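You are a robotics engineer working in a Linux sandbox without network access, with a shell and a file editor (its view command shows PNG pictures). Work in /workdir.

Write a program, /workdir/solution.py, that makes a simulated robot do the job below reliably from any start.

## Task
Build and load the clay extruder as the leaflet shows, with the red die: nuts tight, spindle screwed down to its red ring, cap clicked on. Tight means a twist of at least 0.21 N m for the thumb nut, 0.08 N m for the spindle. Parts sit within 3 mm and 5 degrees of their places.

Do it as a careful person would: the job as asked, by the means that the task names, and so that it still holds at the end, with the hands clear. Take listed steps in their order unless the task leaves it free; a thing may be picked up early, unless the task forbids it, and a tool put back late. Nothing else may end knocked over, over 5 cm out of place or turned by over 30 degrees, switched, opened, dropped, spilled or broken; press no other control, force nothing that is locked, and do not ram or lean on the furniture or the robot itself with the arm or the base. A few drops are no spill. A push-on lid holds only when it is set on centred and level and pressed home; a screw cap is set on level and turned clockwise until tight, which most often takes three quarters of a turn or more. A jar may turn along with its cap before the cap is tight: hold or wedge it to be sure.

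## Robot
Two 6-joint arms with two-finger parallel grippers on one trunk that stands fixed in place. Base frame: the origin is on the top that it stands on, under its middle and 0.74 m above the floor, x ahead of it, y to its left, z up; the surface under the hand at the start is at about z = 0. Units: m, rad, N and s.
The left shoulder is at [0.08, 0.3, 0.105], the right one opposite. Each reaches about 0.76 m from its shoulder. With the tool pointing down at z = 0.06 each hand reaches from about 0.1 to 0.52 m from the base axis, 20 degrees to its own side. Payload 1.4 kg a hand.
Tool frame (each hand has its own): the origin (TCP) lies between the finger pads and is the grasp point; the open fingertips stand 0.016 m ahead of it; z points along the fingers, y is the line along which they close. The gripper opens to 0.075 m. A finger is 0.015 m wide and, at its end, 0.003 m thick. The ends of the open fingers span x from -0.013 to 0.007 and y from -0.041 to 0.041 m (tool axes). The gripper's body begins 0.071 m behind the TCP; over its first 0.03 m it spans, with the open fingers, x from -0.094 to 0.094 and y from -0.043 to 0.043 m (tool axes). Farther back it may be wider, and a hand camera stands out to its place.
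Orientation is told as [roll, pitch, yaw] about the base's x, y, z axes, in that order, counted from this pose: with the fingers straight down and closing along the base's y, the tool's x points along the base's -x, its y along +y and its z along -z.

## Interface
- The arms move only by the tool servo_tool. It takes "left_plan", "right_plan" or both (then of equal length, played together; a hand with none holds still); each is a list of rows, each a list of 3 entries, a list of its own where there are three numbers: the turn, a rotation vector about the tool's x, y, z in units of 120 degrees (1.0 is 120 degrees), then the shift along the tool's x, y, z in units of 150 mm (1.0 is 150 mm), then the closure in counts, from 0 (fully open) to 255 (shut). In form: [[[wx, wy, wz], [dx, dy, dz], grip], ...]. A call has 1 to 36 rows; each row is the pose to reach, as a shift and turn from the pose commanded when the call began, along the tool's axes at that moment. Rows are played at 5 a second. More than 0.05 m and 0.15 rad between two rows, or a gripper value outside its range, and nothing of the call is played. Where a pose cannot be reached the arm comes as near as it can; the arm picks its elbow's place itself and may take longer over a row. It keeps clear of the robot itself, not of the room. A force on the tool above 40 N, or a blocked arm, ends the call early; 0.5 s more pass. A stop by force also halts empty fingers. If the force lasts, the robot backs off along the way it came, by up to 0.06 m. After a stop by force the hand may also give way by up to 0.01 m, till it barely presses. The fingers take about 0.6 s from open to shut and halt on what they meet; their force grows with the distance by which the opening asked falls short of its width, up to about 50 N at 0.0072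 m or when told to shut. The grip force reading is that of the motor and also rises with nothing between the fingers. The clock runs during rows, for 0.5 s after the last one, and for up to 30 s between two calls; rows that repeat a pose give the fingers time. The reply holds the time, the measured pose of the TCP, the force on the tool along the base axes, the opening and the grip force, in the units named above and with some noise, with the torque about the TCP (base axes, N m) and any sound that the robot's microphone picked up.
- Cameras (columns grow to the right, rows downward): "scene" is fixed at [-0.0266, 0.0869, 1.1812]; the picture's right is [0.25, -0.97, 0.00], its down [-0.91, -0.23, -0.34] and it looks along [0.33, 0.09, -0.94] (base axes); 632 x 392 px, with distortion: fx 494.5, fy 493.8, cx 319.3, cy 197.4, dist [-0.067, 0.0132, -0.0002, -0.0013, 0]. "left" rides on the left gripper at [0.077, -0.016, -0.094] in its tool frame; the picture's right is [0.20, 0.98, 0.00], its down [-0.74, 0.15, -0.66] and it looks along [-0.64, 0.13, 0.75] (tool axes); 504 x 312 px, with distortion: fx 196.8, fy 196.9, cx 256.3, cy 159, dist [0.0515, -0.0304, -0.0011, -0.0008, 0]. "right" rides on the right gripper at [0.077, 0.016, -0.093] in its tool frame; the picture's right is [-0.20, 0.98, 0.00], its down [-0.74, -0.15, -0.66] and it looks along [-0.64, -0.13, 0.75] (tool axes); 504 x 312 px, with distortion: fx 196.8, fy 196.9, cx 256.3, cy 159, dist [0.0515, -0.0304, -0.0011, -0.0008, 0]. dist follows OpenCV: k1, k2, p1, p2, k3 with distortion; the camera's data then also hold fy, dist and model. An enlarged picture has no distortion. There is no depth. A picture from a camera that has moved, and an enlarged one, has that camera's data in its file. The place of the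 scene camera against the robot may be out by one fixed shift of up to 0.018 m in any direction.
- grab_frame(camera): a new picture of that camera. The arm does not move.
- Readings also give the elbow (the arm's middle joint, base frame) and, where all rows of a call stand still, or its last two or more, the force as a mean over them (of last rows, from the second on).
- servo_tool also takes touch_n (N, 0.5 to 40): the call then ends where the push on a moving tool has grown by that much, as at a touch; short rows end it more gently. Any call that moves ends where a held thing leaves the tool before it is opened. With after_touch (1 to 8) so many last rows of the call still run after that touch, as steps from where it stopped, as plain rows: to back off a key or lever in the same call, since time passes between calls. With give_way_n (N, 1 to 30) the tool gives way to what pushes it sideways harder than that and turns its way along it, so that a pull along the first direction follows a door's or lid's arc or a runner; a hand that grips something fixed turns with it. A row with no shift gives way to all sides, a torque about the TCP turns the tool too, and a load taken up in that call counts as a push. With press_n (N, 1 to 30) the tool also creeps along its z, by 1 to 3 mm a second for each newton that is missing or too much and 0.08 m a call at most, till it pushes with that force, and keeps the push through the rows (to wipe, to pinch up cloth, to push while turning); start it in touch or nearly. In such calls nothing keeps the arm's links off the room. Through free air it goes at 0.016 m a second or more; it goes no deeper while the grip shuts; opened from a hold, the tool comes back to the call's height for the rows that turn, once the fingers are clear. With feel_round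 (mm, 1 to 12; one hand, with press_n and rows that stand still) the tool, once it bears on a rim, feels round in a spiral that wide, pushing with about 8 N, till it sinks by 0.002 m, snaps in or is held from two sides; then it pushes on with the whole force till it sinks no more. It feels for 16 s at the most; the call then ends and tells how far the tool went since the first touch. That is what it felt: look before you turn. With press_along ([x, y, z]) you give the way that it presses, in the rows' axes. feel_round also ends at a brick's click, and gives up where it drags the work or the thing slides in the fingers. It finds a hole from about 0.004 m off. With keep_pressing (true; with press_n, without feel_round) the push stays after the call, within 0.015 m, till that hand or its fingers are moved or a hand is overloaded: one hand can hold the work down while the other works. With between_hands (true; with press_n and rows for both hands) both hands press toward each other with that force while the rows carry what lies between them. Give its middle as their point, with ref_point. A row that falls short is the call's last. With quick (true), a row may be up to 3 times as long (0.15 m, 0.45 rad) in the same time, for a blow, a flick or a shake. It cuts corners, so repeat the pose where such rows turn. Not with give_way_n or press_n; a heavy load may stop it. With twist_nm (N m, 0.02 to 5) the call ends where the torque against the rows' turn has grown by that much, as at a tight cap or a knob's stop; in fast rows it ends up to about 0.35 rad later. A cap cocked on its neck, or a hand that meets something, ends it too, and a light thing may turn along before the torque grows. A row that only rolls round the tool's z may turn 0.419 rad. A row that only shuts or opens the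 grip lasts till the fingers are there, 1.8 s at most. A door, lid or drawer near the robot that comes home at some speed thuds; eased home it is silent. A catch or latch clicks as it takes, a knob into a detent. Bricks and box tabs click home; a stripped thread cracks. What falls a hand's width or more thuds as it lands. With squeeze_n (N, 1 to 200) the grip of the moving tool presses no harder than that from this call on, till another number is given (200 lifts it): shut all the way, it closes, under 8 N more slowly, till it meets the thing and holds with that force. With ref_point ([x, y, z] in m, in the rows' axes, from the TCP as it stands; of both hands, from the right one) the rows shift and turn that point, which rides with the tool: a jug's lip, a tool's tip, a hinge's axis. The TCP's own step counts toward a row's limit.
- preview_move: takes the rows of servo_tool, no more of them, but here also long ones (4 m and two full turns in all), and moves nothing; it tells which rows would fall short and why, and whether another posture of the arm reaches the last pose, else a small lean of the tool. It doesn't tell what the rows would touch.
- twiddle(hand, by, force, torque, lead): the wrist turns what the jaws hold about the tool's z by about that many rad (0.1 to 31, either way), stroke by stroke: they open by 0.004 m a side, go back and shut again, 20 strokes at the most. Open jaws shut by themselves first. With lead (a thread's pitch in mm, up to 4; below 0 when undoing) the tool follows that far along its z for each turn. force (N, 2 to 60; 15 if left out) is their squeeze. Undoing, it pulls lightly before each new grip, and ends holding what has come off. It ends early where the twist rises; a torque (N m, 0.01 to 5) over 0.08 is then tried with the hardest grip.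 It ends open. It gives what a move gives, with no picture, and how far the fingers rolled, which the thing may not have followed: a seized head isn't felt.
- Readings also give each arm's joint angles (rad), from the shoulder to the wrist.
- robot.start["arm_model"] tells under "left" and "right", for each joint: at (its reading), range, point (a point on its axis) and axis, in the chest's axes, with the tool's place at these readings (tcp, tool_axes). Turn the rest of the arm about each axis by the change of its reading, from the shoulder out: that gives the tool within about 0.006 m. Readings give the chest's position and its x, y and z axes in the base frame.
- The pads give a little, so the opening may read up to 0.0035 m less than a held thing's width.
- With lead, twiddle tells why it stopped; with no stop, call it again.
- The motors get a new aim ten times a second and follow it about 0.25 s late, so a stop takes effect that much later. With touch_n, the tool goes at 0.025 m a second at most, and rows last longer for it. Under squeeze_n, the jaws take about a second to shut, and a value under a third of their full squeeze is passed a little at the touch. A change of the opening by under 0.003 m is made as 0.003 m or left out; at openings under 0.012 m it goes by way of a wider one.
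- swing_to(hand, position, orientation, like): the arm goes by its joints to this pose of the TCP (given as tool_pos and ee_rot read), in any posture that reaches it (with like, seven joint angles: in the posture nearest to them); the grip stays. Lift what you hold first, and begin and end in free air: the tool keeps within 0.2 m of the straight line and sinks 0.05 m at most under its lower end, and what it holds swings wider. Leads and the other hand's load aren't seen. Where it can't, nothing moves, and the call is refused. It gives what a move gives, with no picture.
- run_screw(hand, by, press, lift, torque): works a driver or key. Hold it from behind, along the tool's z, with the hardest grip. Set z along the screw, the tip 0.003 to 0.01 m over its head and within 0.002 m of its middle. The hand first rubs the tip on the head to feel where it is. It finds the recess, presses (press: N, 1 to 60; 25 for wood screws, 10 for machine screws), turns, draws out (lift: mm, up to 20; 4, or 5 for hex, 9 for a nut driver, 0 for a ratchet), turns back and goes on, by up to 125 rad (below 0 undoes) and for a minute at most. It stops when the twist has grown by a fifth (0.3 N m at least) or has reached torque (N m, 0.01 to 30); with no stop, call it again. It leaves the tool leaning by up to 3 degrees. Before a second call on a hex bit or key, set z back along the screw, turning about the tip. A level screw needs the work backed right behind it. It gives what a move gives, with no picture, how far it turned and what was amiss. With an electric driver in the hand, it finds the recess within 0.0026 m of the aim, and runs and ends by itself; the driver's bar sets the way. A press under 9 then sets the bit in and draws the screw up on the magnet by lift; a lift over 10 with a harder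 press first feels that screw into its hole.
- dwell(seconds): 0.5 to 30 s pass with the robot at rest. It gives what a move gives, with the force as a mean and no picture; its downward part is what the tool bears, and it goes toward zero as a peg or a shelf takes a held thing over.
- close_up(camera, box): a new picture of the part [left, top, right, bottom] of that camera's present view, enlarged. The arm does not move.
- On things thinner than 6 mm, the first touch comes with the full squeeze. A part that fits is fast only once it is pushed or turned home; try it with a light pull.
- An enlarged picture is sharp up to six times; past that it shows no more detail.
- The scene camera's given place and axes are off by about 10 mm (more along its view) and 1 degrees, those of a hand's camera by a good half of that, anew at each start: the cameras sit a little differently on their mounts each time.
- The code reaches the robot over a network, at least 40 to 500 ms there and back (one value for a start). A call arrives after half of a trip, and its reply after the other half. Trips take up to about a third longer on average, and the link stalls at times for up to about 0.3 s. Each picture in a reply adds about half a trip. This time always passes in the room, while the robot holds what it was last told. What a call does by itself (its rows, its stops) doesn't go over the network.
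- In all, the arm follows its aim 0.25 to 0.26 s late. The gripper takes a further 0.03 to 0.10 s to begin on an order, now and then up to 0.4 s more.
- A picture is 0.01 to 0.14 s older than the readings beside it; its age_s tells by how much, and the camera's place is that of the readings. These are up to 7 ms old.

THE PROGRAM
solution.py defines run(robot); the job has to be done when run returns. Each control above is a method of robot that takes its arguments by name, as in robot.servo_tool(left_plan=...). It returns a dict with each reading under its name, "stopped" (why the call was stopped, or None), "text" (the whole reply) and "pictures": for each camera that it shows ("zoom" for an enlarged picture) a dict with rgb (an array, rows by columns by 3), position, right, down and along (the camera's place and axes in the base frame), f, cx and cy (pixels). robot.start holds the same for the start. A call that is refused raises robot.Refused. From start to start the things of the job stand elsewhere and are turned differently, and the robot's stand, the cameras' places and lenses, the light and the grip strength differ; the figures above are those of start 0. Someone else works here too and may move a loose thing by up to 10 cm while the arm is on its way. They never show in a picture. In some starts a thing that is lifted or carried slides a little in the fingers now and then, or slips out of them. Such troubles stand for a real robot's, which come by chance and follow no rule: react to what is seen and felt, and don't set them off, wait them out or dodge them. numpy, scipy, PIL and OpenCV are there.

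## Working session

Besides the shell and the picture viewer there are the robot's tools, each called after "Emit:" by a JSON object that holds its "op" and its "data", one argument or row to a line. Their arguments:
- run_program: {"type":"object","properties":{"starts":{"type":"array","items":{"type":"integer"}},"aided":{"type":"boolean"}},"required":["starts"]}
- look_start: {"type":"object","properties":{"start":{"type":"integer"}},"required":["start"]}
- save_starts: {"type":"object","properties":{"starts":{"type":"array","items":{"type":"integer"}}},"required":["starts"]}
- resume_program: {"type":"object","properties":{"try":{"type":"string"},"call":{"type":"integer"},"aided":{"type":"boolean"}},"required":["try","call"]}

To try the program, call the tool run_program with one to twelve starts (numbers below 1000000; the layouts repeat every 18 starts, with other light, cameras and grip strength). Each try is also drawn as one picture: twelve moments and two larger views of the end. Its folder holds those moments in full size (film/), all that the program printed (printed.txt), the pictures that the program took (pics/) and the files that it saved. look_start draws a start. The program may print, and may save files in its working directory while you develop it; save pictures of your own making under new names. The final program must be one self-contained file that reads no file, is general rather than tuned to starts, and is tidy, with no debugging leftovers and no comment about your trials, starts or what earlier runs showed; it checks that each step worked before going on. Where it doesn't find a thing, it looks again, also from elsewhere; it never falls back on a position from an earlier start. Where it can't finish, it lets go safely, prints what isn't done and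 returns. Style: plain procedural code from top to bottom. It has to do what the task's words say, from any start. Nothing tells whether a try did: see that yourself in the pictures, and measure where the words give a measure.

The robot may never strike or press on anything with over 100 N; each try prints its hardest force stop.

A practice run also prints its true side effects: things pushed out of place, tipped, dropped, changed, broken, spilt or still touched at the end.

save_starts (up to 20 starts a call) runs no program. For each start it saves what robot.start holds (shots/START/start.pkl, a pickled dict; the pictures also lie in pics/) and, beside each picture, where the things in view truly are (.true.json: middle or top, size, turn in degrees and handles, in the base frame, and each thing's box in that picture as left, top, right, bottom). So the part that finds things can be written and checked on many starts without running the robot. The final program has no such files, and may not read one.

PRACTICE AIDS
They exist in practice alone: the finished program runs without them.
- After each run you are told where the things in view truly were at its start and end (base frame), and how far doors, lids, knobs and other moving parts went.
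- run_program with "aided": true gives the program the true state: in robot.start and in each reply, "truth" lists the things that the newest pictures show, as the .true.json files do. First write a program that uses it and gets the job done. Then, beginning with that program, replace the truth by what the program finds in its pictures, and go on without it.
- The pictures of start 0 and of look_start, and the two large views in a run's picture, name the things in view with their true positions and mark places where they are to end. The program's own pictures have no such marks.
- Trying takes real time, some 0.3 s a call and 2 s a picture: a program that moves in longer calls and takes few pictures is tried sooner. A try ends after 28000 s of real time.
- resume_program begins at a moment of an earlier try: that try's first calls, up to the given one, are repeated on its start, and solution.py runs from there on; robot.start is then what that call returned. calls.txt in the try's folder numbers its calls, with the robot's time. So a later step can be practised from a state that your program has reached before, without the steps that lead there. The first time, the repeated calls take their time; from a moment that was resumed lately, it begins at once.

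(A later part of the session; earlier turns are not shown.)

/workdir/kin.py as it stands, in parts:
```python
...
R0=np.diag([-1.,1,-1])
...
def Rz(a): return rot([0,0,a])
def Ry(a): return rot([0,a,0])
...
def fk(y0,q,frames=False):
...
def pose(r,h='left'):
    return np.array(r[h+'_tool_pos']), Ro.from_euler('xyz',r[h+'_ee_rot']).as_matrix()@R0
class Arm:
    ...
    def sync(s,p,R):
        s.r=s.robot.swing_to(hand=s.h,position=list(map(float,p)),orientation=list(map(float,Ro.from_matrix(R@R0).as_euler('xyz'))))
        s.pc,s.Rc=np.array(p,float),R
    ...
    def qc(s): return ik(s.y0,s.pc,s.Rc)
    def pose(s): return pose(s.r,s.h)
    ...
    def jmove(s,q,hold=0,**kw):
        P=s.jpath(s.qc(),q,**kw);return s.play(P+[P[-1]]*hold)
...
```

View /tmp/m.png

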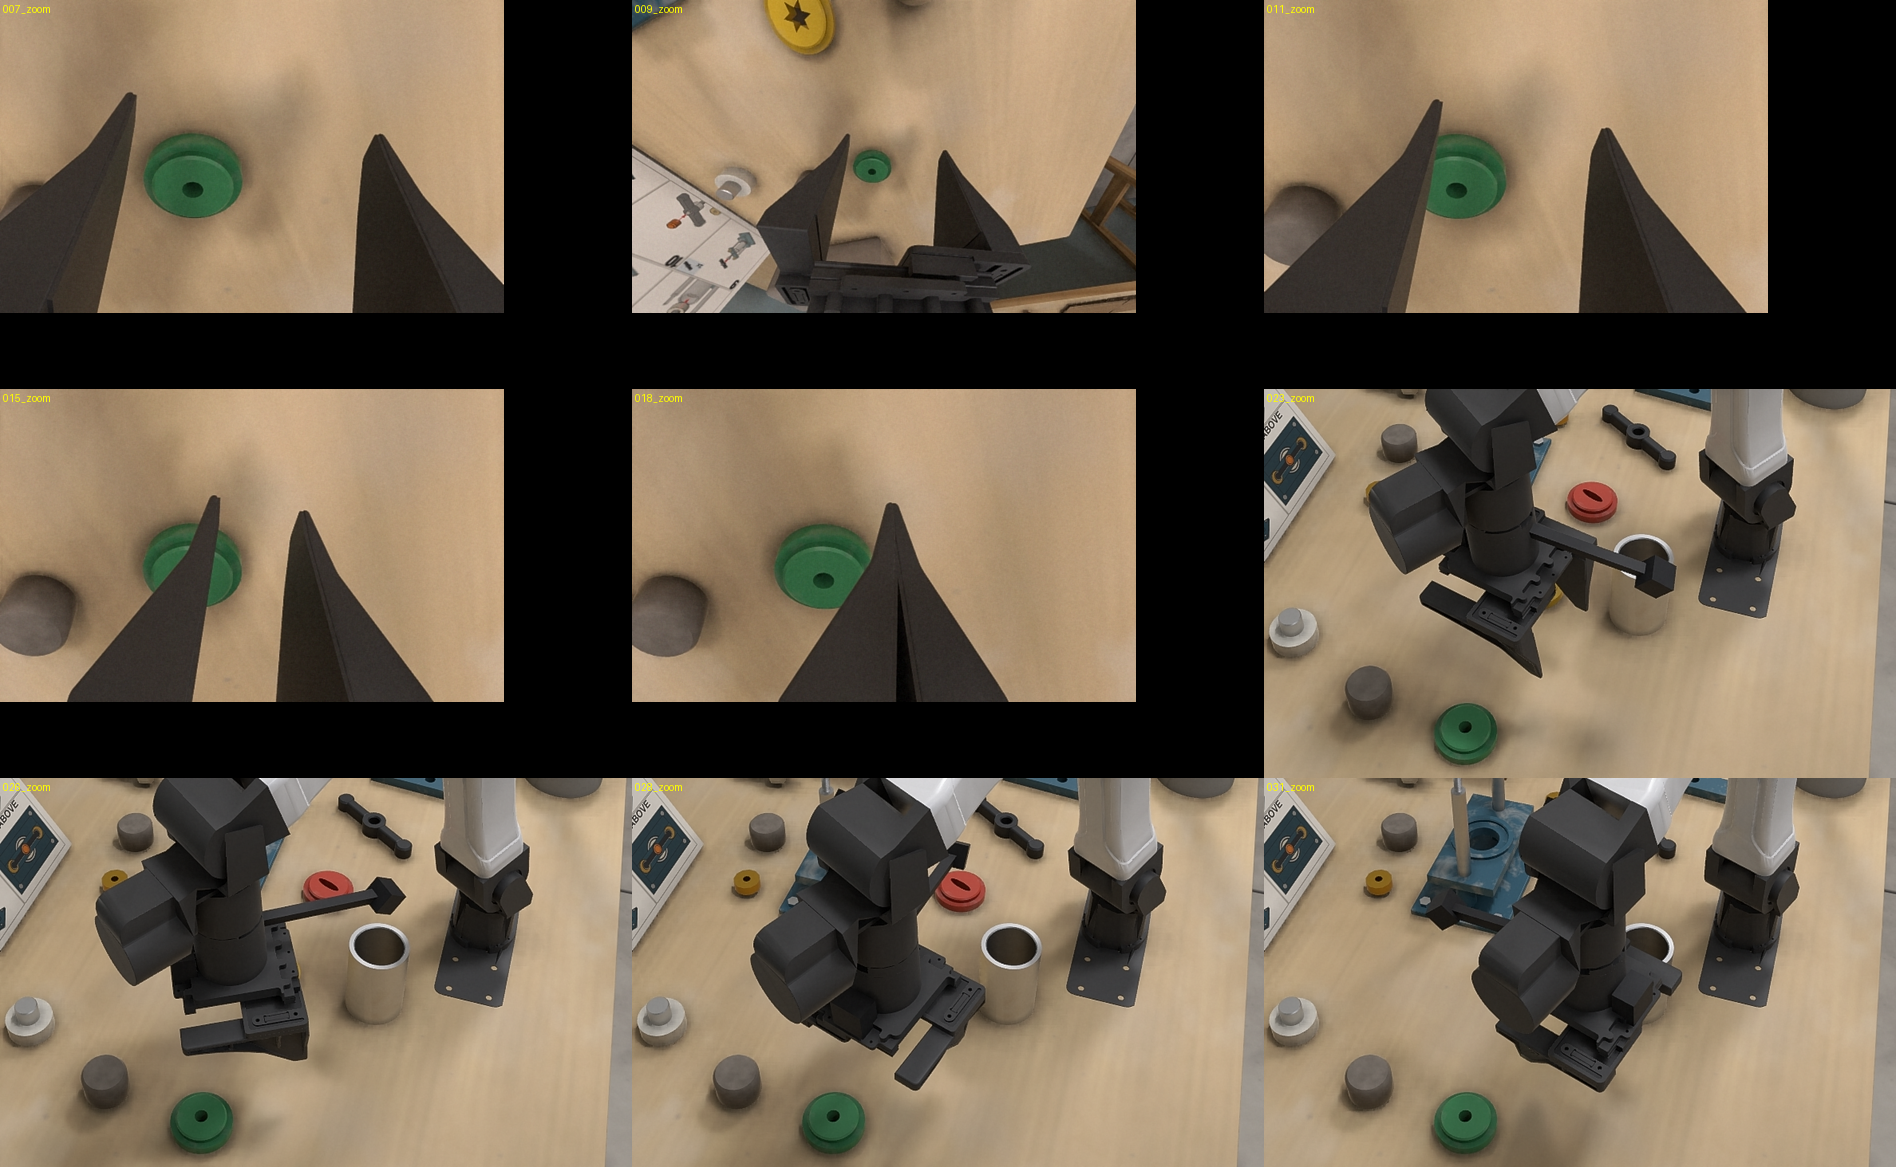

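```bash
cd /workdir; cat > solution.py <<'E'
import sys,pickle;sys.path.insert(0,'/workdir')
from kin import *
DB=np.array([6,15,15,18,15,13])/1000;BIAS=np.array([-1,-3,0,-1,0,0])/1000
def run(robot):
    a=Arm(robot,'left')
    a.sync([0.22,0.53,0.19],Rz(1.0)@Ry(-.3)@R0)
    q0=a.qc();rng=np.random.default_rng(0)
    def play(Q): a.play([fk(.3,q) for q in Q])
    def err(qt):
        p,R=a.pose();p2,R2=fk(.3,qt);return np.r_[(p-p2),a.q()-qt]*1000
    def rep(n,E):
        E=np.array(E);print(n,'pos rms',np.sqrt((E[:,:3]**2).mean(0)).round(2),'max',np.linalg.norm(E[:,:3],axis=1).max().round(1),'q mean',E[:,3:].mean(0).round(1),'sd',E[:,3:].std(0).round(1))
    def ff(qt,g=1,hold=2,n=2):
        q=a.q();d=qt-q;s=np.sign(d)*(abs(d)>.002)
        play([q+d*(k+1)/n+BIAS+g*DB*s for k in range(n)]+[qt+BIAS+g*DB*s]*hold+[qt+BIAS])
    for name,g,hold in [('ff',1,2),('ff h1',1.1,1),('ff h0',1.3,0)]:
        E=[[],[],[]]
        for k in range(14):
            qt=q0+rng.uniform(-.05,.05,6)
            for i in range(3):
                ff(qt,g,hold,2 if i==0 else 1);E[i].append(err(qt))
        for i in range(3): rep(name+str(i),E[i])
    for name,amps,rp in [('d1',np.linspace(2.2,.6,10),1),('d2',np.linspace(3,1,12),1),('d3',np.linspace(1.6,.6,8),2),('d4',np.linspace(2.2,.8,24),1)]:
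        E=[]
        for k in range(14):
            qt=q0+rng.uniform(-.05,.05,6)
            play([qt+BIAS]+[qt+BIAS+DB*np.array([1,1,-1,-1,1,1])*m*(-1)**i for i,m in enumerate(amps) for _ in range(rp)]+[qt+BIAS]);E.append(err(qt))
        rep(name,E)
    # swing_to as a re-sync
    for k in range(4):
        p,R=a.pose();t=a.r['time'];a.sync(p,R);print('sync',(a.pose()[0]-p)*1000,a.r['time']-t,a.r['left_wrist_force'])
        a.jmove(q0+rng.uniform(-.05,.05,6))
E
```

```text
(no output)
```

Emit:
{"op": "run_program", "data": {
  "starts": [2]
}}

```text
start 2: the program crashed; ended at 6 s after 5 calls; force stops 0; side effects: none; picture: runs/010_start2/film.png
truly, at the start (base frame, m): strap die middle [0.124, 0.472, 0.008], turned 78.0 degrees; extruder barrel middle [0.462, 0.355, 0.043], turned -130.0 degrees; clay slug middle [0.481, 0.197, 0.015], turned 161.0 degrees; clay slug middle [0.421, 0.54, 0.015], turned 60.0 degrees; piston middle [0.39, 0.443, 0.018], turned 134.0 degrees; crosshead middle [0.2, 0.082, 0.007], turned -30.0 degrees; wing handle middle [0.195, 0.252, 0.009], turned 11.0 degrees; thumb nut middle [0.401, -0.053, 0.008], turned -60.0 degrees; thumb nut middle [0.498, 0.135, 0.008], turned 173.0 degrees; spindle middle [0.47, 0.032, 0.013], turned 49.0 degrees; lock cap middle [0.349, -0.047, 0.009], turned 28.0 degrees; coil die middle [0.265, 0.61, 0.008], turned -70.0 degrees; long ware board middle [0.48, -0.2, 0.006], turned -88.0 degrees; star die middle [0.255, 0.43, 0.008], turned -70.0 degrees; bagged clay middle [0.45, 0.85, 0.043], turned -94.0 degrees; spindle block middle [0.425, 0.1, 0.017], turned -90.0 degrees
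truly, at the end (base frame, m): strap die middle [0.124, 0.472, 0.008], turned 78.0 degrees; extruder barrel middle [0.462, 0.355, 0.043], turned -130.0 degrees; clay slug middle [0.481, 0.197, 0.015], turned 161.0 degrees; clay slug middle [0.421, 0.54, 0.015], turned 60.0 degrees; piston middle [0.39, 0.443, 0.018], turned 134.0 degrees; crosshead middle [0.2, 0.082, 0.007], turned -30.0 degrees; wing handle middle [0.195, 0.252, 0.009], turned 11.0 degrees; thumb nut middle [0.401, -0.053, 0.008], turned -60.0 degrees; thumb nut middle [0.498, 0.135, 0.008], turned 173.0 degrees; spindle middle [0.47, 0.032, 0.013], turned 49.0 degrees; lock cap middle [0.349, -0.047, 0.009], turned 28.0 degrees; long ware board middle [0.48, -0.2, 0.006], turned -88.0 degrees; coil die middle [0.265, 0.61, 0.008], turned -70.0 degrees; star die middle [0.255, 0.43, 0.008], turned -70.0 degrees; spindle block middle [0.425, 0.1, 0.017], turned -90.0 degrees; bagged clay middle [0.45, 0.85, 0.043], turned -94.0 degrees
Traceback (most recent call last):
  File "solution.py", line 21, in run
    ff(qt,g,hold,2 if i==0 else 1);E[i].append(err(qt))
    ~~^^^^^^^^^^^^^^^^^^^^^^^^^^^^
  File "solution.py", line 15, in ff
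    play([q+d*(k+1)/n+BIAS+g*DB*s for k in range(n)]+[qt+BIAS+g*DB*s]*hold+[qt+BIAS])
    ~~~~^^^^^^^^^^^^^^^^^^^^^^^^^^^^^^^^^^^^^^^^^^^^^^^^^^^^^^^^^^^^^^^^^^^^^^^^^^^^^
  File "solution.py", line 8, in play
    def play(Q): a.play([fk(.3,q) for q in Q])
                 ~~~~~~^^^^^^^^^^^^^^^^^^^^^^^
  File "/workdir/kin.py", line 53, in play
    s.r=s.robot.servo_tool(**{s.h+'_plan':rows},**kw)
        ~~~~~~~~~~~~~~~~~~^^^^^^^^^^^^^^^^^^^^^^^^^^^
Refused: row 1 steps farther than a row can; nothing moved
```

```bash
cd /workdir; sed -i 's/rng.uniform(-.05,.05,6)/rng.uniform(-.035,.035,6)/g; s/ff(qt,g,hold,2 if i==0 else 1)/ff(qt,g,hold,4 if i==0 else 1)/; s/play(\[qt+BIAS\]+\[qt+BIAS+DB/a.jmove(qt);play([qt+BIAS]+[qt+BIAS+DB/' solution.py
```

```text
(no output)
```

Emit:
{"op": "run_program", "data": {
  "starts": [2]
}}

```text
start 2: the program crashed; ended at 250 s after 157 calls; force stops 0; side effects: none; picture: runs/011_start2/film.png
truly, at the start (base frame, m): strap die middle [0.124, 0.472, 0.008], turned 78.0 degrees; extruder barrel middle [0.462, 0.355, 0.043], turned -130.0 degrees; clay slug middle [0.481, 0.197, 0.015], turned 161.0 degrees; clay slug middle [0.421, 0.54, 0.015], turned 60.0 degrees; piston middle [0.39, 0.443, 0.018], turned 134.0 degrees; crosshead middle [0.2, 0.082, 0.007], turned -30.0 degrees; wing handle middle [0.195, 0.252, 0.009], turned 11.0 degrees; thumb nut middle [0.401, -0.053, 0.008], turned -60.0 degrees; thumb nut middle [0.498, 0.135, 0.008], turned 173.0 degrees; spindle middle [0.47, 0.032, 0.013], turned 49.0 degrees; lock cap middle [0.349, -0.047, 0.009], turned 28.0 degrees; coil die middle [0.265, 0.61, 0.008], turned -70.0 degrees; long ware board middle [0.48, -0.2, 0.006], turned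 -88.0 degrees; star die middle [0.255, 0.43, 0.008], turned -70.0 degrees; bagged clay middle [0.45, 0.85, 0.043], turned -94.0 degrees; spindle block middle [0.425, 0.1, 0.017], turned -90.0 degrees
truly, at the end (base frame, m): strap die middle [0.124, 0.472, 0.008], turned 78.0 degrees; extruder barrel middle [0.462, 0.355, 0.043], turned -130.0 degrees; clay slug middle [0.481, 0.197, 0.015], turned 161.0 degrees; clay slug middle [0.421, 0.54, 0.015], turned 60.0 degrees; piston middle [0.39, 0.443, 0.018], turned 134.0 degrees; crosshead middle [0.2, 0.082, 0.007], turned -30.0 degrees; wing handle middle [0.195, 0.252, 0.009], turned 11.0 degrees; thumb nut middle [0.401, -0.053, 0.008], turned -60.0 degrees; thumb nut middle [0.498, 0.135, 0.008], turned 173.0 degrees; spindle middle [0.47, 0.032, 0.013], turned 49.0 degrees; lock cap middle [0.349, -0.047, 0.009], turned 28.0 degrees; long ware board middle [0.48, -0.2, 0.006], turned -88.0 degrees; coil die middle [0.265, 0.61, 0.008], turned -70.0 degrees; star die middle [0.255, 0.43, 0.008], turned -70.0 degrees; spindle block middle [0.425, 0.1, 0.017], turned -90.0 degrees; bagged clay middle [0.45, 0.85, 0.043], turned -94.0 degrees
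ff0 pos rms [0.68 0.82 0.9 ] max 1.9 q mean [-2.2 -0.   1.4  0.2 -0.2  1.4] sd [2.2 3.  2.4 1.8 2.9 2.8]
ff1 pos rms [0.52 0.66 0.83] max 1.7 q mean [-1.8  0.1  0.9  0.4  0.3  0.8] sd [2.2 2.8 1.9 1.6 2.2 1.9]
ff2 pos rms [0.4  0.57 0.7 ] max 1.5 q mean [-1.8 -0.1  1.1 -0.   0.6  1.1] sd [1.9 2.2 1.8 1.5 1.8 1.7]
ff h10 pos rms [0.73 0.48 0.76] max 1.8 q mean [-0.2  0.8  1.1 -0.5 -0.1 -0.2] sd [1.9 2.  2.1 2.4 2.1 2.1]
ff h11 pos rms [0.51 0.36 0.64] max 1.4 q mean [-0.3  1.   0.7  0.2 -0.5 -0.9] sd [1.5 1.9 2.2 1.4 1.4 1.6]
ff h12 pos rms [0.47 0.36 0.61] max 1.3 q mean [-0.5  1.2  0.3  0.5 -0.   0.3] sd [1.4 1.5 2.  1.4 1.2 0.9]
ff h00 pos rms [0.94 0.76 0.99] max 2.2 q mean [-1.7  1.3  2.  -2.2  0.1  0.5] sd [2.6 2.2 2.3 3.3 3.1 2.8]
ff h01 pos rms [0.73 0.65 0.83] max 1.9 q mean [-0.9  1.3  1.1 -1.2  0.1  0.3] sd [2.4 1.3 2.1 2.6 2.3 2.1]
ff h02 pos rms [0.78 0.61 0.77] max 1.8 q mean [-1.1  1.1  1.1 -0.9  0.3  0.7] sd [2.4 1.9 2.  1.7 2.3 1.8]
d1 pos rms [1.08 1.39 1.44] max 3.5 q mean [ 0.2  3.7  0.1 -3.7  1.4  2.2] sd [2.9 2.9 3.2 3.7 4.6 3.2]
Traceback (most recent call last):
  File "solution.py", line 27, in run
    a.jmove(qt);play([qt+BIAS]+[qt+BIAS+DB*np.array([1,1,-1,-1,1,1])*m*(-1)**i for i,m in enumerate(amps) for _ in range(rp)]+[qt+BIAS]);E.append(err(qt))
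                ~~~~^^^^^^^^^^^^^^^^^^^^^^^^^^^^^^^^^^^^^^^^^^^^^^^^^^^^^^^^^^^^^^^^^^^^^^^^^^^^^^^^^^^^^^^^^^^^^^^^^^^^^^^^^^^^^^^^^^^^
  File "solution.py", line 8, in play
    def play(Q): a.play([fk(.3,q) for q in Q])
                 ~~~~~~^^^^^^^^^^^^^^^^^^^^^^^
  File "/workdir/kin.py", line 53, in play
    s.r=s.robot.servo_tool(**{s.h+'_plan':rows},**kw)
        ~~~~~~~~~~~~~~~~~~^^^^^^^^^^^^^^^^^^^^^^^^^^^
Refused: row 3 steps farther than a row can; nothing moved
```

```bash
cd /workdir; ls; cat kin.py
```

```text
__pycache__
dbg.py
geo.py
kin.py
pics
runs
shots
solution.py
start0
tools
vis.py
import numpy as np
from scipy.spatial.transform import Rotation as Ro
np.set_printoptions(precision=4,suppress=True,linewidth=170)
R0=np.diag([-1.,1,-1])
def rot(v): return Ro.from_rotvec(v).as_matrix()
def rv(R): return Ro.from_matrix(R).as_rotvec()
def Rz(a): return rot([0,0,a])
def Ry(a): return rot([0,a,0])
def Rx(a): return rot([a,0,0])
# my joints: q0 yaw(+z), q1 shoulder, q2 elbow, q3 wrist pitch, q4 side tilt (+x, 0 centre), q5 roll (+z up)
LO=np.array([-2.5,-1.53589,0.03491,-1.53589,-1.53589,-2.05949]);HI=np.array([2.5,2.05949,3.05433,1.53589,1.53589,2.05949])
def myq(hand,q):
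    s=1 if hand=='left' else -1
    return np.array([-s*q[0],q[1],q[3],q[4],s*(q[5]-np.pi/2),s*q[6]])
def fk(y0,q,frames=False):
    R=Rz(q[0]);p=np.array([.06,y0,.105]);P=[p];A=[np.array([0,0,1.])]
    p=p+R@[.02,0,0];P.append(p);A.append(R[:,1]);R=R@Ry(q[1])
    p=p+R@[0,0,.264];P.append(p);A.append(R[:,1]);R=R@Ry(q[2]-np.pi/2)
    p=p+R@[.245,0,.06];P.append(p);A.append(R[:,1]);R=R@Ry(q[3]-np.pi/2)
    p=p+R@[0,0,-.074];P.append(p);A.append(R[:,0]);R=R@Rx(q[4]);P.append(p);A.append(R[:,2]);R=R@Rz(q[5])
    p=p+R@[-.044,0,-.1663]
    if frames: return p,R@R0,np.array(P),np.array(A)
    return p,R@R0
def ik(y0,p,R):
    W=p-.044*R[:,0]-.1663*R[:,2]-[.06,y0,.105]
    q0=np.arctan2(W[1],W[0]);M=Rz(-q0)@R@R0
    pitch,q4,q5=Ro.from_matrix(M).as_euler('YXZ')
    x=np.hypot(W[0],W[1])-.02+.074*np.sin(pitch);z=W[2]+.074*np.cos(pitch)
    L=np.hypot(.245,.06);d=np.hypot(x,z)
    c=(d*d-.264**2-L*L)/(2*.264*L)
    if abs(c)>1: return None
    e=np.arccos(c)
    q1=np.arctan2(x,z)-np.arctan2(L*np.sin(e),.264+L*c)
    q2=e+np.arctan2(.06,.245)
    return np.array([q0,q1,q2,pitch+np.pi-q1-q2,q4,q5])
def margin(q): return -9 if q is None else min((q-LO).min(),(HI-q).min())
def pose(r,h='left'):
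    return np.array(r[h+'_tool_pos']), Ro.from_euler('xyz',r[h+'_ee_rot']).as_matrix()@R0
class Arm:
    def __init__(s,robot,hand):
        s.robot=robot;s.h=hand;s.y0=.3 if hand=='left' else -.3;s.grip=0;s.r=robot.start
        s.pc,s.Rc=pose(s.r,hand)
    def sync(s,p,R):
        s.r=s.robot.swing_to(hand=s.h,position=list(map(float,p)),orientation=list(map(float,Ro.from_matrix(R@R0).as_euler('xyz'))))
        s.pc,s.Rc=np.array(p,float),R
    def q(s): return ik(s.y0,*pose(s.r,s.h))
    def qc(s): return ik(s.y0,s.pc,s.Rc)
    def pose(s): return pose(s.r,s.h)
    def play(s,poses,**kw):
        for i in range(0,len(poses),36):
            ch=poses[i:i+36]
            rows=[[list(rv(s.Rc.T@x[1])/np.radians(120)),list(s.Rc.T@(x[0]-s.pc)/.15),int(x[2]) if len(x)>2 else s.grip] for x in ch]
            s.r=s.robot.servo_tool(**{s.h+'_plan':rows},**kw)
            s.pc,s.Rc=ch[-1][:2];s.grip=rows[-1][2]
            if s.r['stopped']: print('STOPPED',s.r['stopped']);break
        return s.r
    def jpath(s,q0,q1,dp=.03,dr=.12):
        for n in range(1,200):
            P=[fk(s.y0,q0+(q1-q0)*k/n) for k in range(n+1)]
            if all(np.linalg.norm(a[0]-b[0])<dp and np.linalg.norm(rv(a[1].T@b[1]))<dr for a,b in zip(P,P[1:])): return P[1:]
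    def jmove(s,q,hold=0,**kw):
        P=s.jpath(s.qc(),q,**kw);return s.play(P+[P[-1]]*hold)
def project(c,X):
    X=np.atleast_2d(X)-c['position'];x=X@c['right']/(X@c['along']);y=X@c['down']/(X@c['along'])
    if 'dist' in c:
        k1,k2,p1,p2,k3=c['dist'];r2=x*x+y*y;g=1+k1*r2+k2*r2*r2
        x,y=x*g+2*p1*x*y+p2*(r2+2*x*x),y*g+p1*(r2+2*y*y)+2*p2*x*y
    return np.stack([c['cx']+c['f']*x,c['cy']+c.get('fy',c['f'])*y],-1)
def camof(p,R,hand):
    s=1 if hand=='left' else -1
    return dict(position=p+R@[.077,-.016*s,-.094],right=R@[.2*s,.98,0],down=R@[-.74,.15*s,-.66],along=R@[-.64,.13*s,.75],f=196.8,cx=256.3,cy=159)
```

```bash
cd /workdir; cat vis.py; cat dbg.py; cat geo.py; cat /tmp/g.py
```

```text
import cv2
import numpy as np
from scipy.spatial import ConvexHull
from scipy.spatial.transform import Rotation


def rot(vector):
    return Rotation.from_rotvec(vector).as_matrix()


def rotvec(matrix):
    return Rotation.from_matrix(matrix[:3, :3]).as_rotvec()


def frame(position=(0, 0, 0), turn=(0, 0, 0)):
    pose = np.eye(4)
    pose[:3, :3] = rot(turn) if np.ndim(turn) == 1 else turn
    pose[:3, 3] = position
    return pose


def apply(pose, points):
    return np.asarray(points, float) @ pose[:3, :3].T + pose[:3, 3]


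inverse = np.linalg.inv
norm = np.linalg.norm

COLOURS = dict(table=(190, 165, 125), red=(182, 74, 58), steel=(160, 156, 148), mirror=(140, 126, 106),
               clay=(125, 116, 104), white=(200, 193, 175), blue=(60, 90, 101), black=(60, 60, 58),
               brass=(150, 112, 33), orange=(215, 125, 55), hole=(70, 60, 48), finger=(50, 48, 45))


def tint(rgb):
    """Two chroma channels and a weak lightness channel; differences do not depend on the light."""
    log = np.log(np.asarray(rgb, np.float32) + 10)
    return log @ np.array([[1, 0, .1], [-1, -1, .1], [0, 1, .1]], np.float32)


def solid(colour, points):
    hull = ConvexHull(points)
    return dict(colour=colour, points=hull.points[hull.vertices], planes=np.unique(hull.equations.round(6), axis=0))


def lathe(colour, profile, x=0, y=0, sides=36, phase=0):
    """Convex solid of revolution from (radius, height) pairs in mm."""
    angle = np.arange(sides) * 2 * np.pi / sides + phase
    return solid(colour, np.array([(x + r * np.cos(a), y + r * np.sin(a), z) for r, z in profile for a in angle]) / 1000)


def rod(colour, radius, low, high, x=0, y=0):
    return lathe(colour, [(radius, low), (radius, high)], x, y)


def slab(colour, half_x, half_y, low, high):
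    return solid(colour, np.array([(i * half_x, j * half_y, z) for i in (-1, 1) for j in (-1, 1) for z in (low, high)]) / 1000)


def pixels(view, points):
    local = apply(inverse(view['pose']), points)
    return view['centre'] + view['f'] * local[..., :2] / np.maximum(local[..., 2:], 1e-3)


def rays(view, pixel):
    flat = (np.asarray(pixel, float) - view['centre']) / view['f']
    return np.concatenate([flat, np.ones_like(flat[..., :1])], -1) @ view['pose'][:3, :3].T


def first_hit(view, pixel, bodies):
    """Depth and colour name of what the bodies (solids, pose) show at these pixels."""
    depth = np.full(len(pixel), np.inf)
    colour = np.full(len(pixel), 'table', dtype=object)
    way = rays(view, pixel)
    for solids, pose in bodies:
        eye, local = apply(inverse(pose), view['pose'][:3, 3]), way @ pose[:3, :3]
        for part in solids:
            slope = local @ part['planes'][:, :3].T
            reach = -(part['planes'] @ np.append(eye, 1)) / np.where(slope == 0, 1e-12, slope)
            enter = np.where(slope < 0, reach, 0).max(1)
            hit = (enter < np.where(slope >= 0, reach, np.inf).min(1)) & (enter < depth)
            depth[hit], colour[hit] = enter[hit], part['colour']
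    return depth, colour


def outline(view, solids, pose, others, spacing=4):
    """Visible outline points of a body, their normals in the picture and the step of tint across them."""
    points, normals, own = [], [], []
    for part in solids:
        if apply(inverse(view['pose']) @ pose, part['points'])[:, 2].min() < .01:
            continue
        flat = pixels(view, apply(pose, part['points']))
        loop = cv2.convexHull(flat.astype(np.float32), returnPoints=False)[:, 0]
        sides = flat[np.roll(loop, -1)] - flat[loop]
        ends = np.cumsum(norm(sides, axis=1))
        at = np.arange(spacing / 2, ends[-1], spacing)
        i = np.searchsorted(ends, at)
        length = norm(sides[i], axis=1)
        share = ((ends[i] - at) / length)[:, None]
        points.append(share * part['points'][loop[i]] + (1 - share) * part['points'][np.roll(loop, -1)[i]])
        normals.append(sides[i][:, ::-1] * [1, -1] / length[:, None])
        own += [part['colour']] * len(i)
    if not own:
        return np.zeros((0, 3)), np.zeros((0, 2)), np.zeros((0, 3))
    points, normals, own = np.vstack(points), np.vstack(normals), np.array(own, dtype=object)
    flat = pixels(view, apply(pose, points))
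    keep = ((flat > 6) & (flat < np.array(view['rgb'].shape[1::-1]) - 7)).all(1)
    points, normals, own, flat = points[keep], normals[keep], own[keep], flat[keep]
    bodies = [(solids, pose)] + list(others)
    depth, inner = first_hit(view, flat - .3 * normals, bodies)
    _, outer = first_hit(view, flat + .3 * normals, bodies)
    _, deeper = first_hit(view, flat - 3 * normals, bodies)
    _, farther = first_hit(view, flat + 3 * normals, bodies)
    step = np.array([TINTS[a] - TINTS[b] for a, b in zip(inner, outer)]).reshape(-1, 3)
    keep = (inner == own) & (inner == deeper) & (outer == farther) & (norm(step, axis=1) > .13)
    keep &= depth > apply(inverse(view['pose']) @ pose, points)[:, 2] - .006
    return points[keep], normals[keep], step[keep]


TINTS = {name: tint(rgb) for name, rgb in COLOURS.items()}


def sample(image, pixel):
    pixel = pixel.astype(np.float32)
    return cv2.remap(image, pixel[..., 0], pixel[..., 1], cv2.INTER_LINEAR, borderMode=cv2.BORDER_REPLICATE)


def likeness(seen, step):
    """How well the seen steps of tint match the expected ones, 0 to 1."""
    size = norm(step, axis=-1)
    along = (seen * step).sum(-1) / size
    across = np.sqrt(np.maximum((seen ** 2).sum(-1) - along ** 2, 0))
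    return np.clip((along - .6 * across) / (.6 * size), 0, 1)


def best_shift(view, flat, normals, step, reach):
    """The shift in the picture that lays an outline best on the edges there."""
    pick = slice(None, None, max(1, len(flat) // 120))
    flat, normals, step = flat[pick], normals[pick], step[pick]
    axis = np.linspace(-reach, reach, 2 * int(min(reach / 2, 25)) + 1)
    shifts = np.stack(np.meshgrid(axis, axis), -1).reshape(-1, 1, 2)
    gap = max(3, 1.2 * (axis[1] - axis[0]))
    seen = sample(view['tint'], flat - gap * normals + shifts) - sample(view['tint'], flat + gap * normals + shifts)
    score = likeness(seen, step).mean(1) - .03 * (shifts[:, 0] ** 2).sum(1) / reach ** 2
    return shifts[score.argmax(), 0], score.max()


def edges_near(view, flat, normals, step, reach):
    """Offsets along the normals to the edges within reach, and their likeness to the expected edge."""
    offsets = np.arange(-reach - 4, reach + 5)
    line = flat[:, None] + offsets[:, None] * normals[:, None]
    colours, tints = sample(view['smooth'], line), sample(view['tint'], line)
    slope = norm(colours[:, 2:] - colours[:, :-2], axis=-1)
    before, here, after = slope[:, 2:-4], slope[:, 3:-3], slope[:, 4:-2]
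    peak = (here > before) & (here >= after) & (here > 3)
    fine = .5 * (before - after) / np.minimum(before - 2 * here + after, -1e-6)
    seen = (tints[:, :-8] + tints[:, 2:-6] - tints[:, 6:-2] - tints[:, 8:]) / 2
    return offsets[4:-4] + np.clip(fine, -.5, .5), likeness(seen, step[:, None]) * peak


def nudged(pose, change, pivot):
    """The pose shifted by change[:3] and turned by change[3:] about the pivot."""
    return frame(pivot + change[:3], change[3:]) @ frame(-pivot) @ pose


def fit(view, solids, guess, spread, others=(), search=0., pivot=None):
    """Pose of a body from its outline. spread: prior errors (3 shifts, 3 turns) or their covariance."""
    pivot = apply(guess, np.vstack([s['points'] for s in solids]).mean(0)) if pivot is None else pivot
    prior = inverse(np.diag(np.square(spread)) if np.ndim(spread) == 1 else spread)
    change, found = np.zeros(6), dict(pose=guess, score=0., count=0, weight=prior)
    distance = apply(inverse(view['pose']), pivot)[2]
    stages = [(14, (8, 6, 4, 3)), (6, (3, 2, 1.5)), (4, (1.5, 1.2, 1.2))]
    for stage, (reach, widths) in enumerate(stages):
        pose = nudged(guess, change, pivot)
        points, normals, step = outline(view, solids, pose, others)
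        if len(points) < 12:
            return found
        flat = pixels(view, apply(pose, points))
        if stage == 0 and search:
            flat = flat + best_shift(view, flat, normals, step, max(6, search * view['f'] / abs(distance)))[0]
        offsets, match = edges_near(view, flat, normals, step, reach)
        rows = np.arange(len(points))
        now = np.zeros(len(points))
        for width in widths:
            vote = match * np.exp(-.5 * ((offsets - now[:, None]) / width) ** 2)
            best = vote.argmax(1)
            weight = vote[rows, best] * (match[rows, best] > .15) / (2.5 * width ** 2)
            for _ in range(2):
                moved = [pixels(view, apply(nudged(guess, change + d, pivot), points)) for d in np.eye(7, 6, -1) * 1e-5]
                along = ((np.array(moved) - flat) * normals).sum(-1)
                slope = (along[1:] - along[0]).T / 1e-5
                total = slope.T @ (weight[:, None] * slope) + prior
                update = np.linalg.solve(total, slope.T @ (weight * (offsets[rows, best] - along[0])) - prior @ change)
                change = change + update
                now = along[0] + slope @ update
    miss = offsets[rows, best] - now
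    good = (match[rows, best] > .25) & (abs(miss) < 1.5)
    return dict(pose=nudged(guess, change, pivot), score=good.mean(), count=good.sum(), weight=total, change=change,
                points=points, normals=normals, good=good, seen=flat + offsets[rows, best][:, None] * normals, miss=miss)


def make_view(picture, pose=None):
    rgb = np.asarray(picture['rgb'])
    smooth = cv2.GaussianBlur(rgb.astype(np.float32), (0, 0), 1.)
    if pose is None:
        pose = frame(picture['position'], Rotation.from_matrix(np.array([picture[k] for k in ('right', 'down', 'along')]).T).as_matrix())
    return dict(rgb=rgb, smooth=smooth, tint=tint(smooth), pose=pose, f=picture['f'], centre=np.array([picture['cx'], picture['cy']]))
from vis import *
def draw(view,fits,scale=2,text=''):
    im=cv2.resize(view['rgb'],None,fx=scale,fy=scale,interpolation=cv2.INTER_CUBIC)
    for f in fits:
        if 'points' not in f: continue
        u=pixels(view,apply(f['pose'],f['points']))
        for p,g in zip(u,f['good']):
            cv2.circle(im,tuple(int(round((x+.5)*scale-.5)) for x in p),1,(0,255,0) if g else (255,0,255),-1)
    cv2.putText(im,text+' '+' '.join('%.2f/%d'%(f['score'],f['count']) for f in fits),(4,16),cv2.FONT_HERSHEY_SIMPLEX,.55,(255,255,0),1)
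    return im
def sheet(ims,cols=3,out='/tmp/m.png'):
    h=max(i.shape[0] for i in ims);w=max(i.shape[1] for i in ims)
    W=np.zeros((h*((len(ims)+cols-1)//cols),w*min(cols,len(ims)),3),np.uint8)
    for k,i in enumerate(ims): W[h*(k//cols):,w*(k%cols):][:i.shape[0],:i.shape[1]]=i
    cv2.imwrite(out,W[:,:,::-1])
from dbg import *
def sdist(view,part,pose,seen):
    flat=pixels(view,apply(pose,part['points']))
    loop=cv2.convexHull(flat.astype(np.float32),returnPoints=False)[:,0]
    a=flat[loop];s=np.roll(a,-1,0)-a;n=s[:,::-1]*[1,-1]/norm(s,axis=1)[:,None]
    return (seen@n.T-(a*n).sum(1)).max(1)
def refine(factory,G,free,views,poses,spread,others=None,iters=3,search=0,verbose=True,prior=3.):
    """views: list of views; poses: guesses. Returns G, fits"""
    G=dict(G);G0=dict(G);guess=list(poses);poses=list(poses)
    for it in range(iters):
        S=factory(G);Ss=[factory({**G,k:G[k]+.05}) for k in free]
        A=np.eye(len(free))/prior**2;b=np.array([G0[k]-G[k] for k in free])/prior**2;fits=[];res=[]
        for i,v in enumerate(views):
            f=fit(v,S,guess[i],spread,others[i] if others else (),search=search);fits.append(f)
            if f['score']<.4: continue
            T=f['pose'];m=f['good'];seen=f['seen'][m];P=f['points'][m]
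            own=np.array([abs((P@s['planes'][:,:3].T+s['planes'][:,3]).max(1))*1e4+abs(sdist(v,s,T,pixels(v,apply(T,P)))) for s in S]).argmin(0)
            def r(S,T):
                o=np.zeros(len(seen))
                for j in set(own): o[own==j]=sdist(v,S[j],T,seen[own==j])
                return o
            r0=r(S,T);res.append(r0)
            Jg=np.array([(r(s,T)-r0)/.05 for s in Ss]).T
            Jp=np.array([(r(S,nudged(T,d,T[:3,3]))-r0)/1e-4 for d in np.eye(6)*1e-4]).T
            w=1/(1+(r0/.7)**2)
            H=Jp.T@(w[:,None]*Jp)+np.diag(1/np.square(spread));C=Jg.T@(w[:,None]*Jp)@inverse(H)
            A+=Jg.T@(w[:,None]*Jg)-C@Jp.T@(w[:,None]*Jg);b+=-Jg.T@(w*r0)+C@Jp.T@(w*r0)
        d=np.linalg.solve(A,b)
        for k,x in zip(free,d): G[k]+=x
        if verbose: print(it,'rms %.2f'%np.sqrt(np.mean(np.concatenate(res)**2)),len(res),' '.join('%s %.2f'%(k,G[k]) for k in free))
    if verbose: print('sd',np.sqrt(np.diag(inverse(A))).round(2))
    return G,fits
import sys;sys.path.insert(0,'/workdir')
from geo import *
import pickle,time
np.set_printoptions(precision=2,suppress=True,linewidth=170)
G=dict(py=55,top=191,sh=160,Tx=37,Ty=71,Tz=48,Uz=40,Bx=53,By=86,Bz=6,Hx=41,Hy=73,Hz=11,pr=8,sr=4,hr=7)
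def stand(g):
    S=[slab('blue',g['Bx'],g['By'],0,g['Bz']),slab('blue',g['Tx'],g['Ty'],g['Uz'],g['Tz'])]
    for s in (-1,1):
        S+=[rod('blue',11,g['Bz'],g['Uz'],0,s*g['py']),rod('mirror',g['pr'],g['Tz'],g['sh'],0,s*g['py']),rod('steel',g['pr'],g['sh']-.1,g['sh']+.05,0,s*g['py']),lathe('steel',[(g['sr'],g['sh']),(g['sr'],g['top']-1.5),(g['sr']-1.2,g['top'])],0,s*g['py'])]
        S+=[lathe('steel',[(g['hr'],g['Hz']-.1),(g['hr'],g['Hz'])],t*g['Hx'],s*g['Hy'],6,np.pi/6) for t in (-1,1)]
    return S
if __name__=='__main__':
  L=pickle.load(open('runs/007_start2/log.pkl','rb'))
  V=[make_view(l[2]) for l in L]
  S=stand(G)
  F=[fit(v,S,frame([.35,.3,0]),[.01,.01,.01,.06,.06,.06],search=.03) for v in V]
  F=[fit(v,S,f['pose'],[.01,.01,.01,.06,.06,.06],search=.005) for v,f in zip(V,F)]
  print([round(f['score'],2) for f in F])
  G2,F=refine(stand,G,[k for k in G if k!='py'],V,[f['pose'] for f in F],[.01,.01,.01,.06,.06,.06])
  sheet([draw(v,[f],1.2) for v,f in list(zip(V,F))[:12]])
  pickle.dump([f['pose'] for f in F],open('/tmp/F.pkl','wb'))
  for f in F[:12]: print(f['pose'][:3,3]*1000,np.degrees(rotvec(f['pose'])))
```

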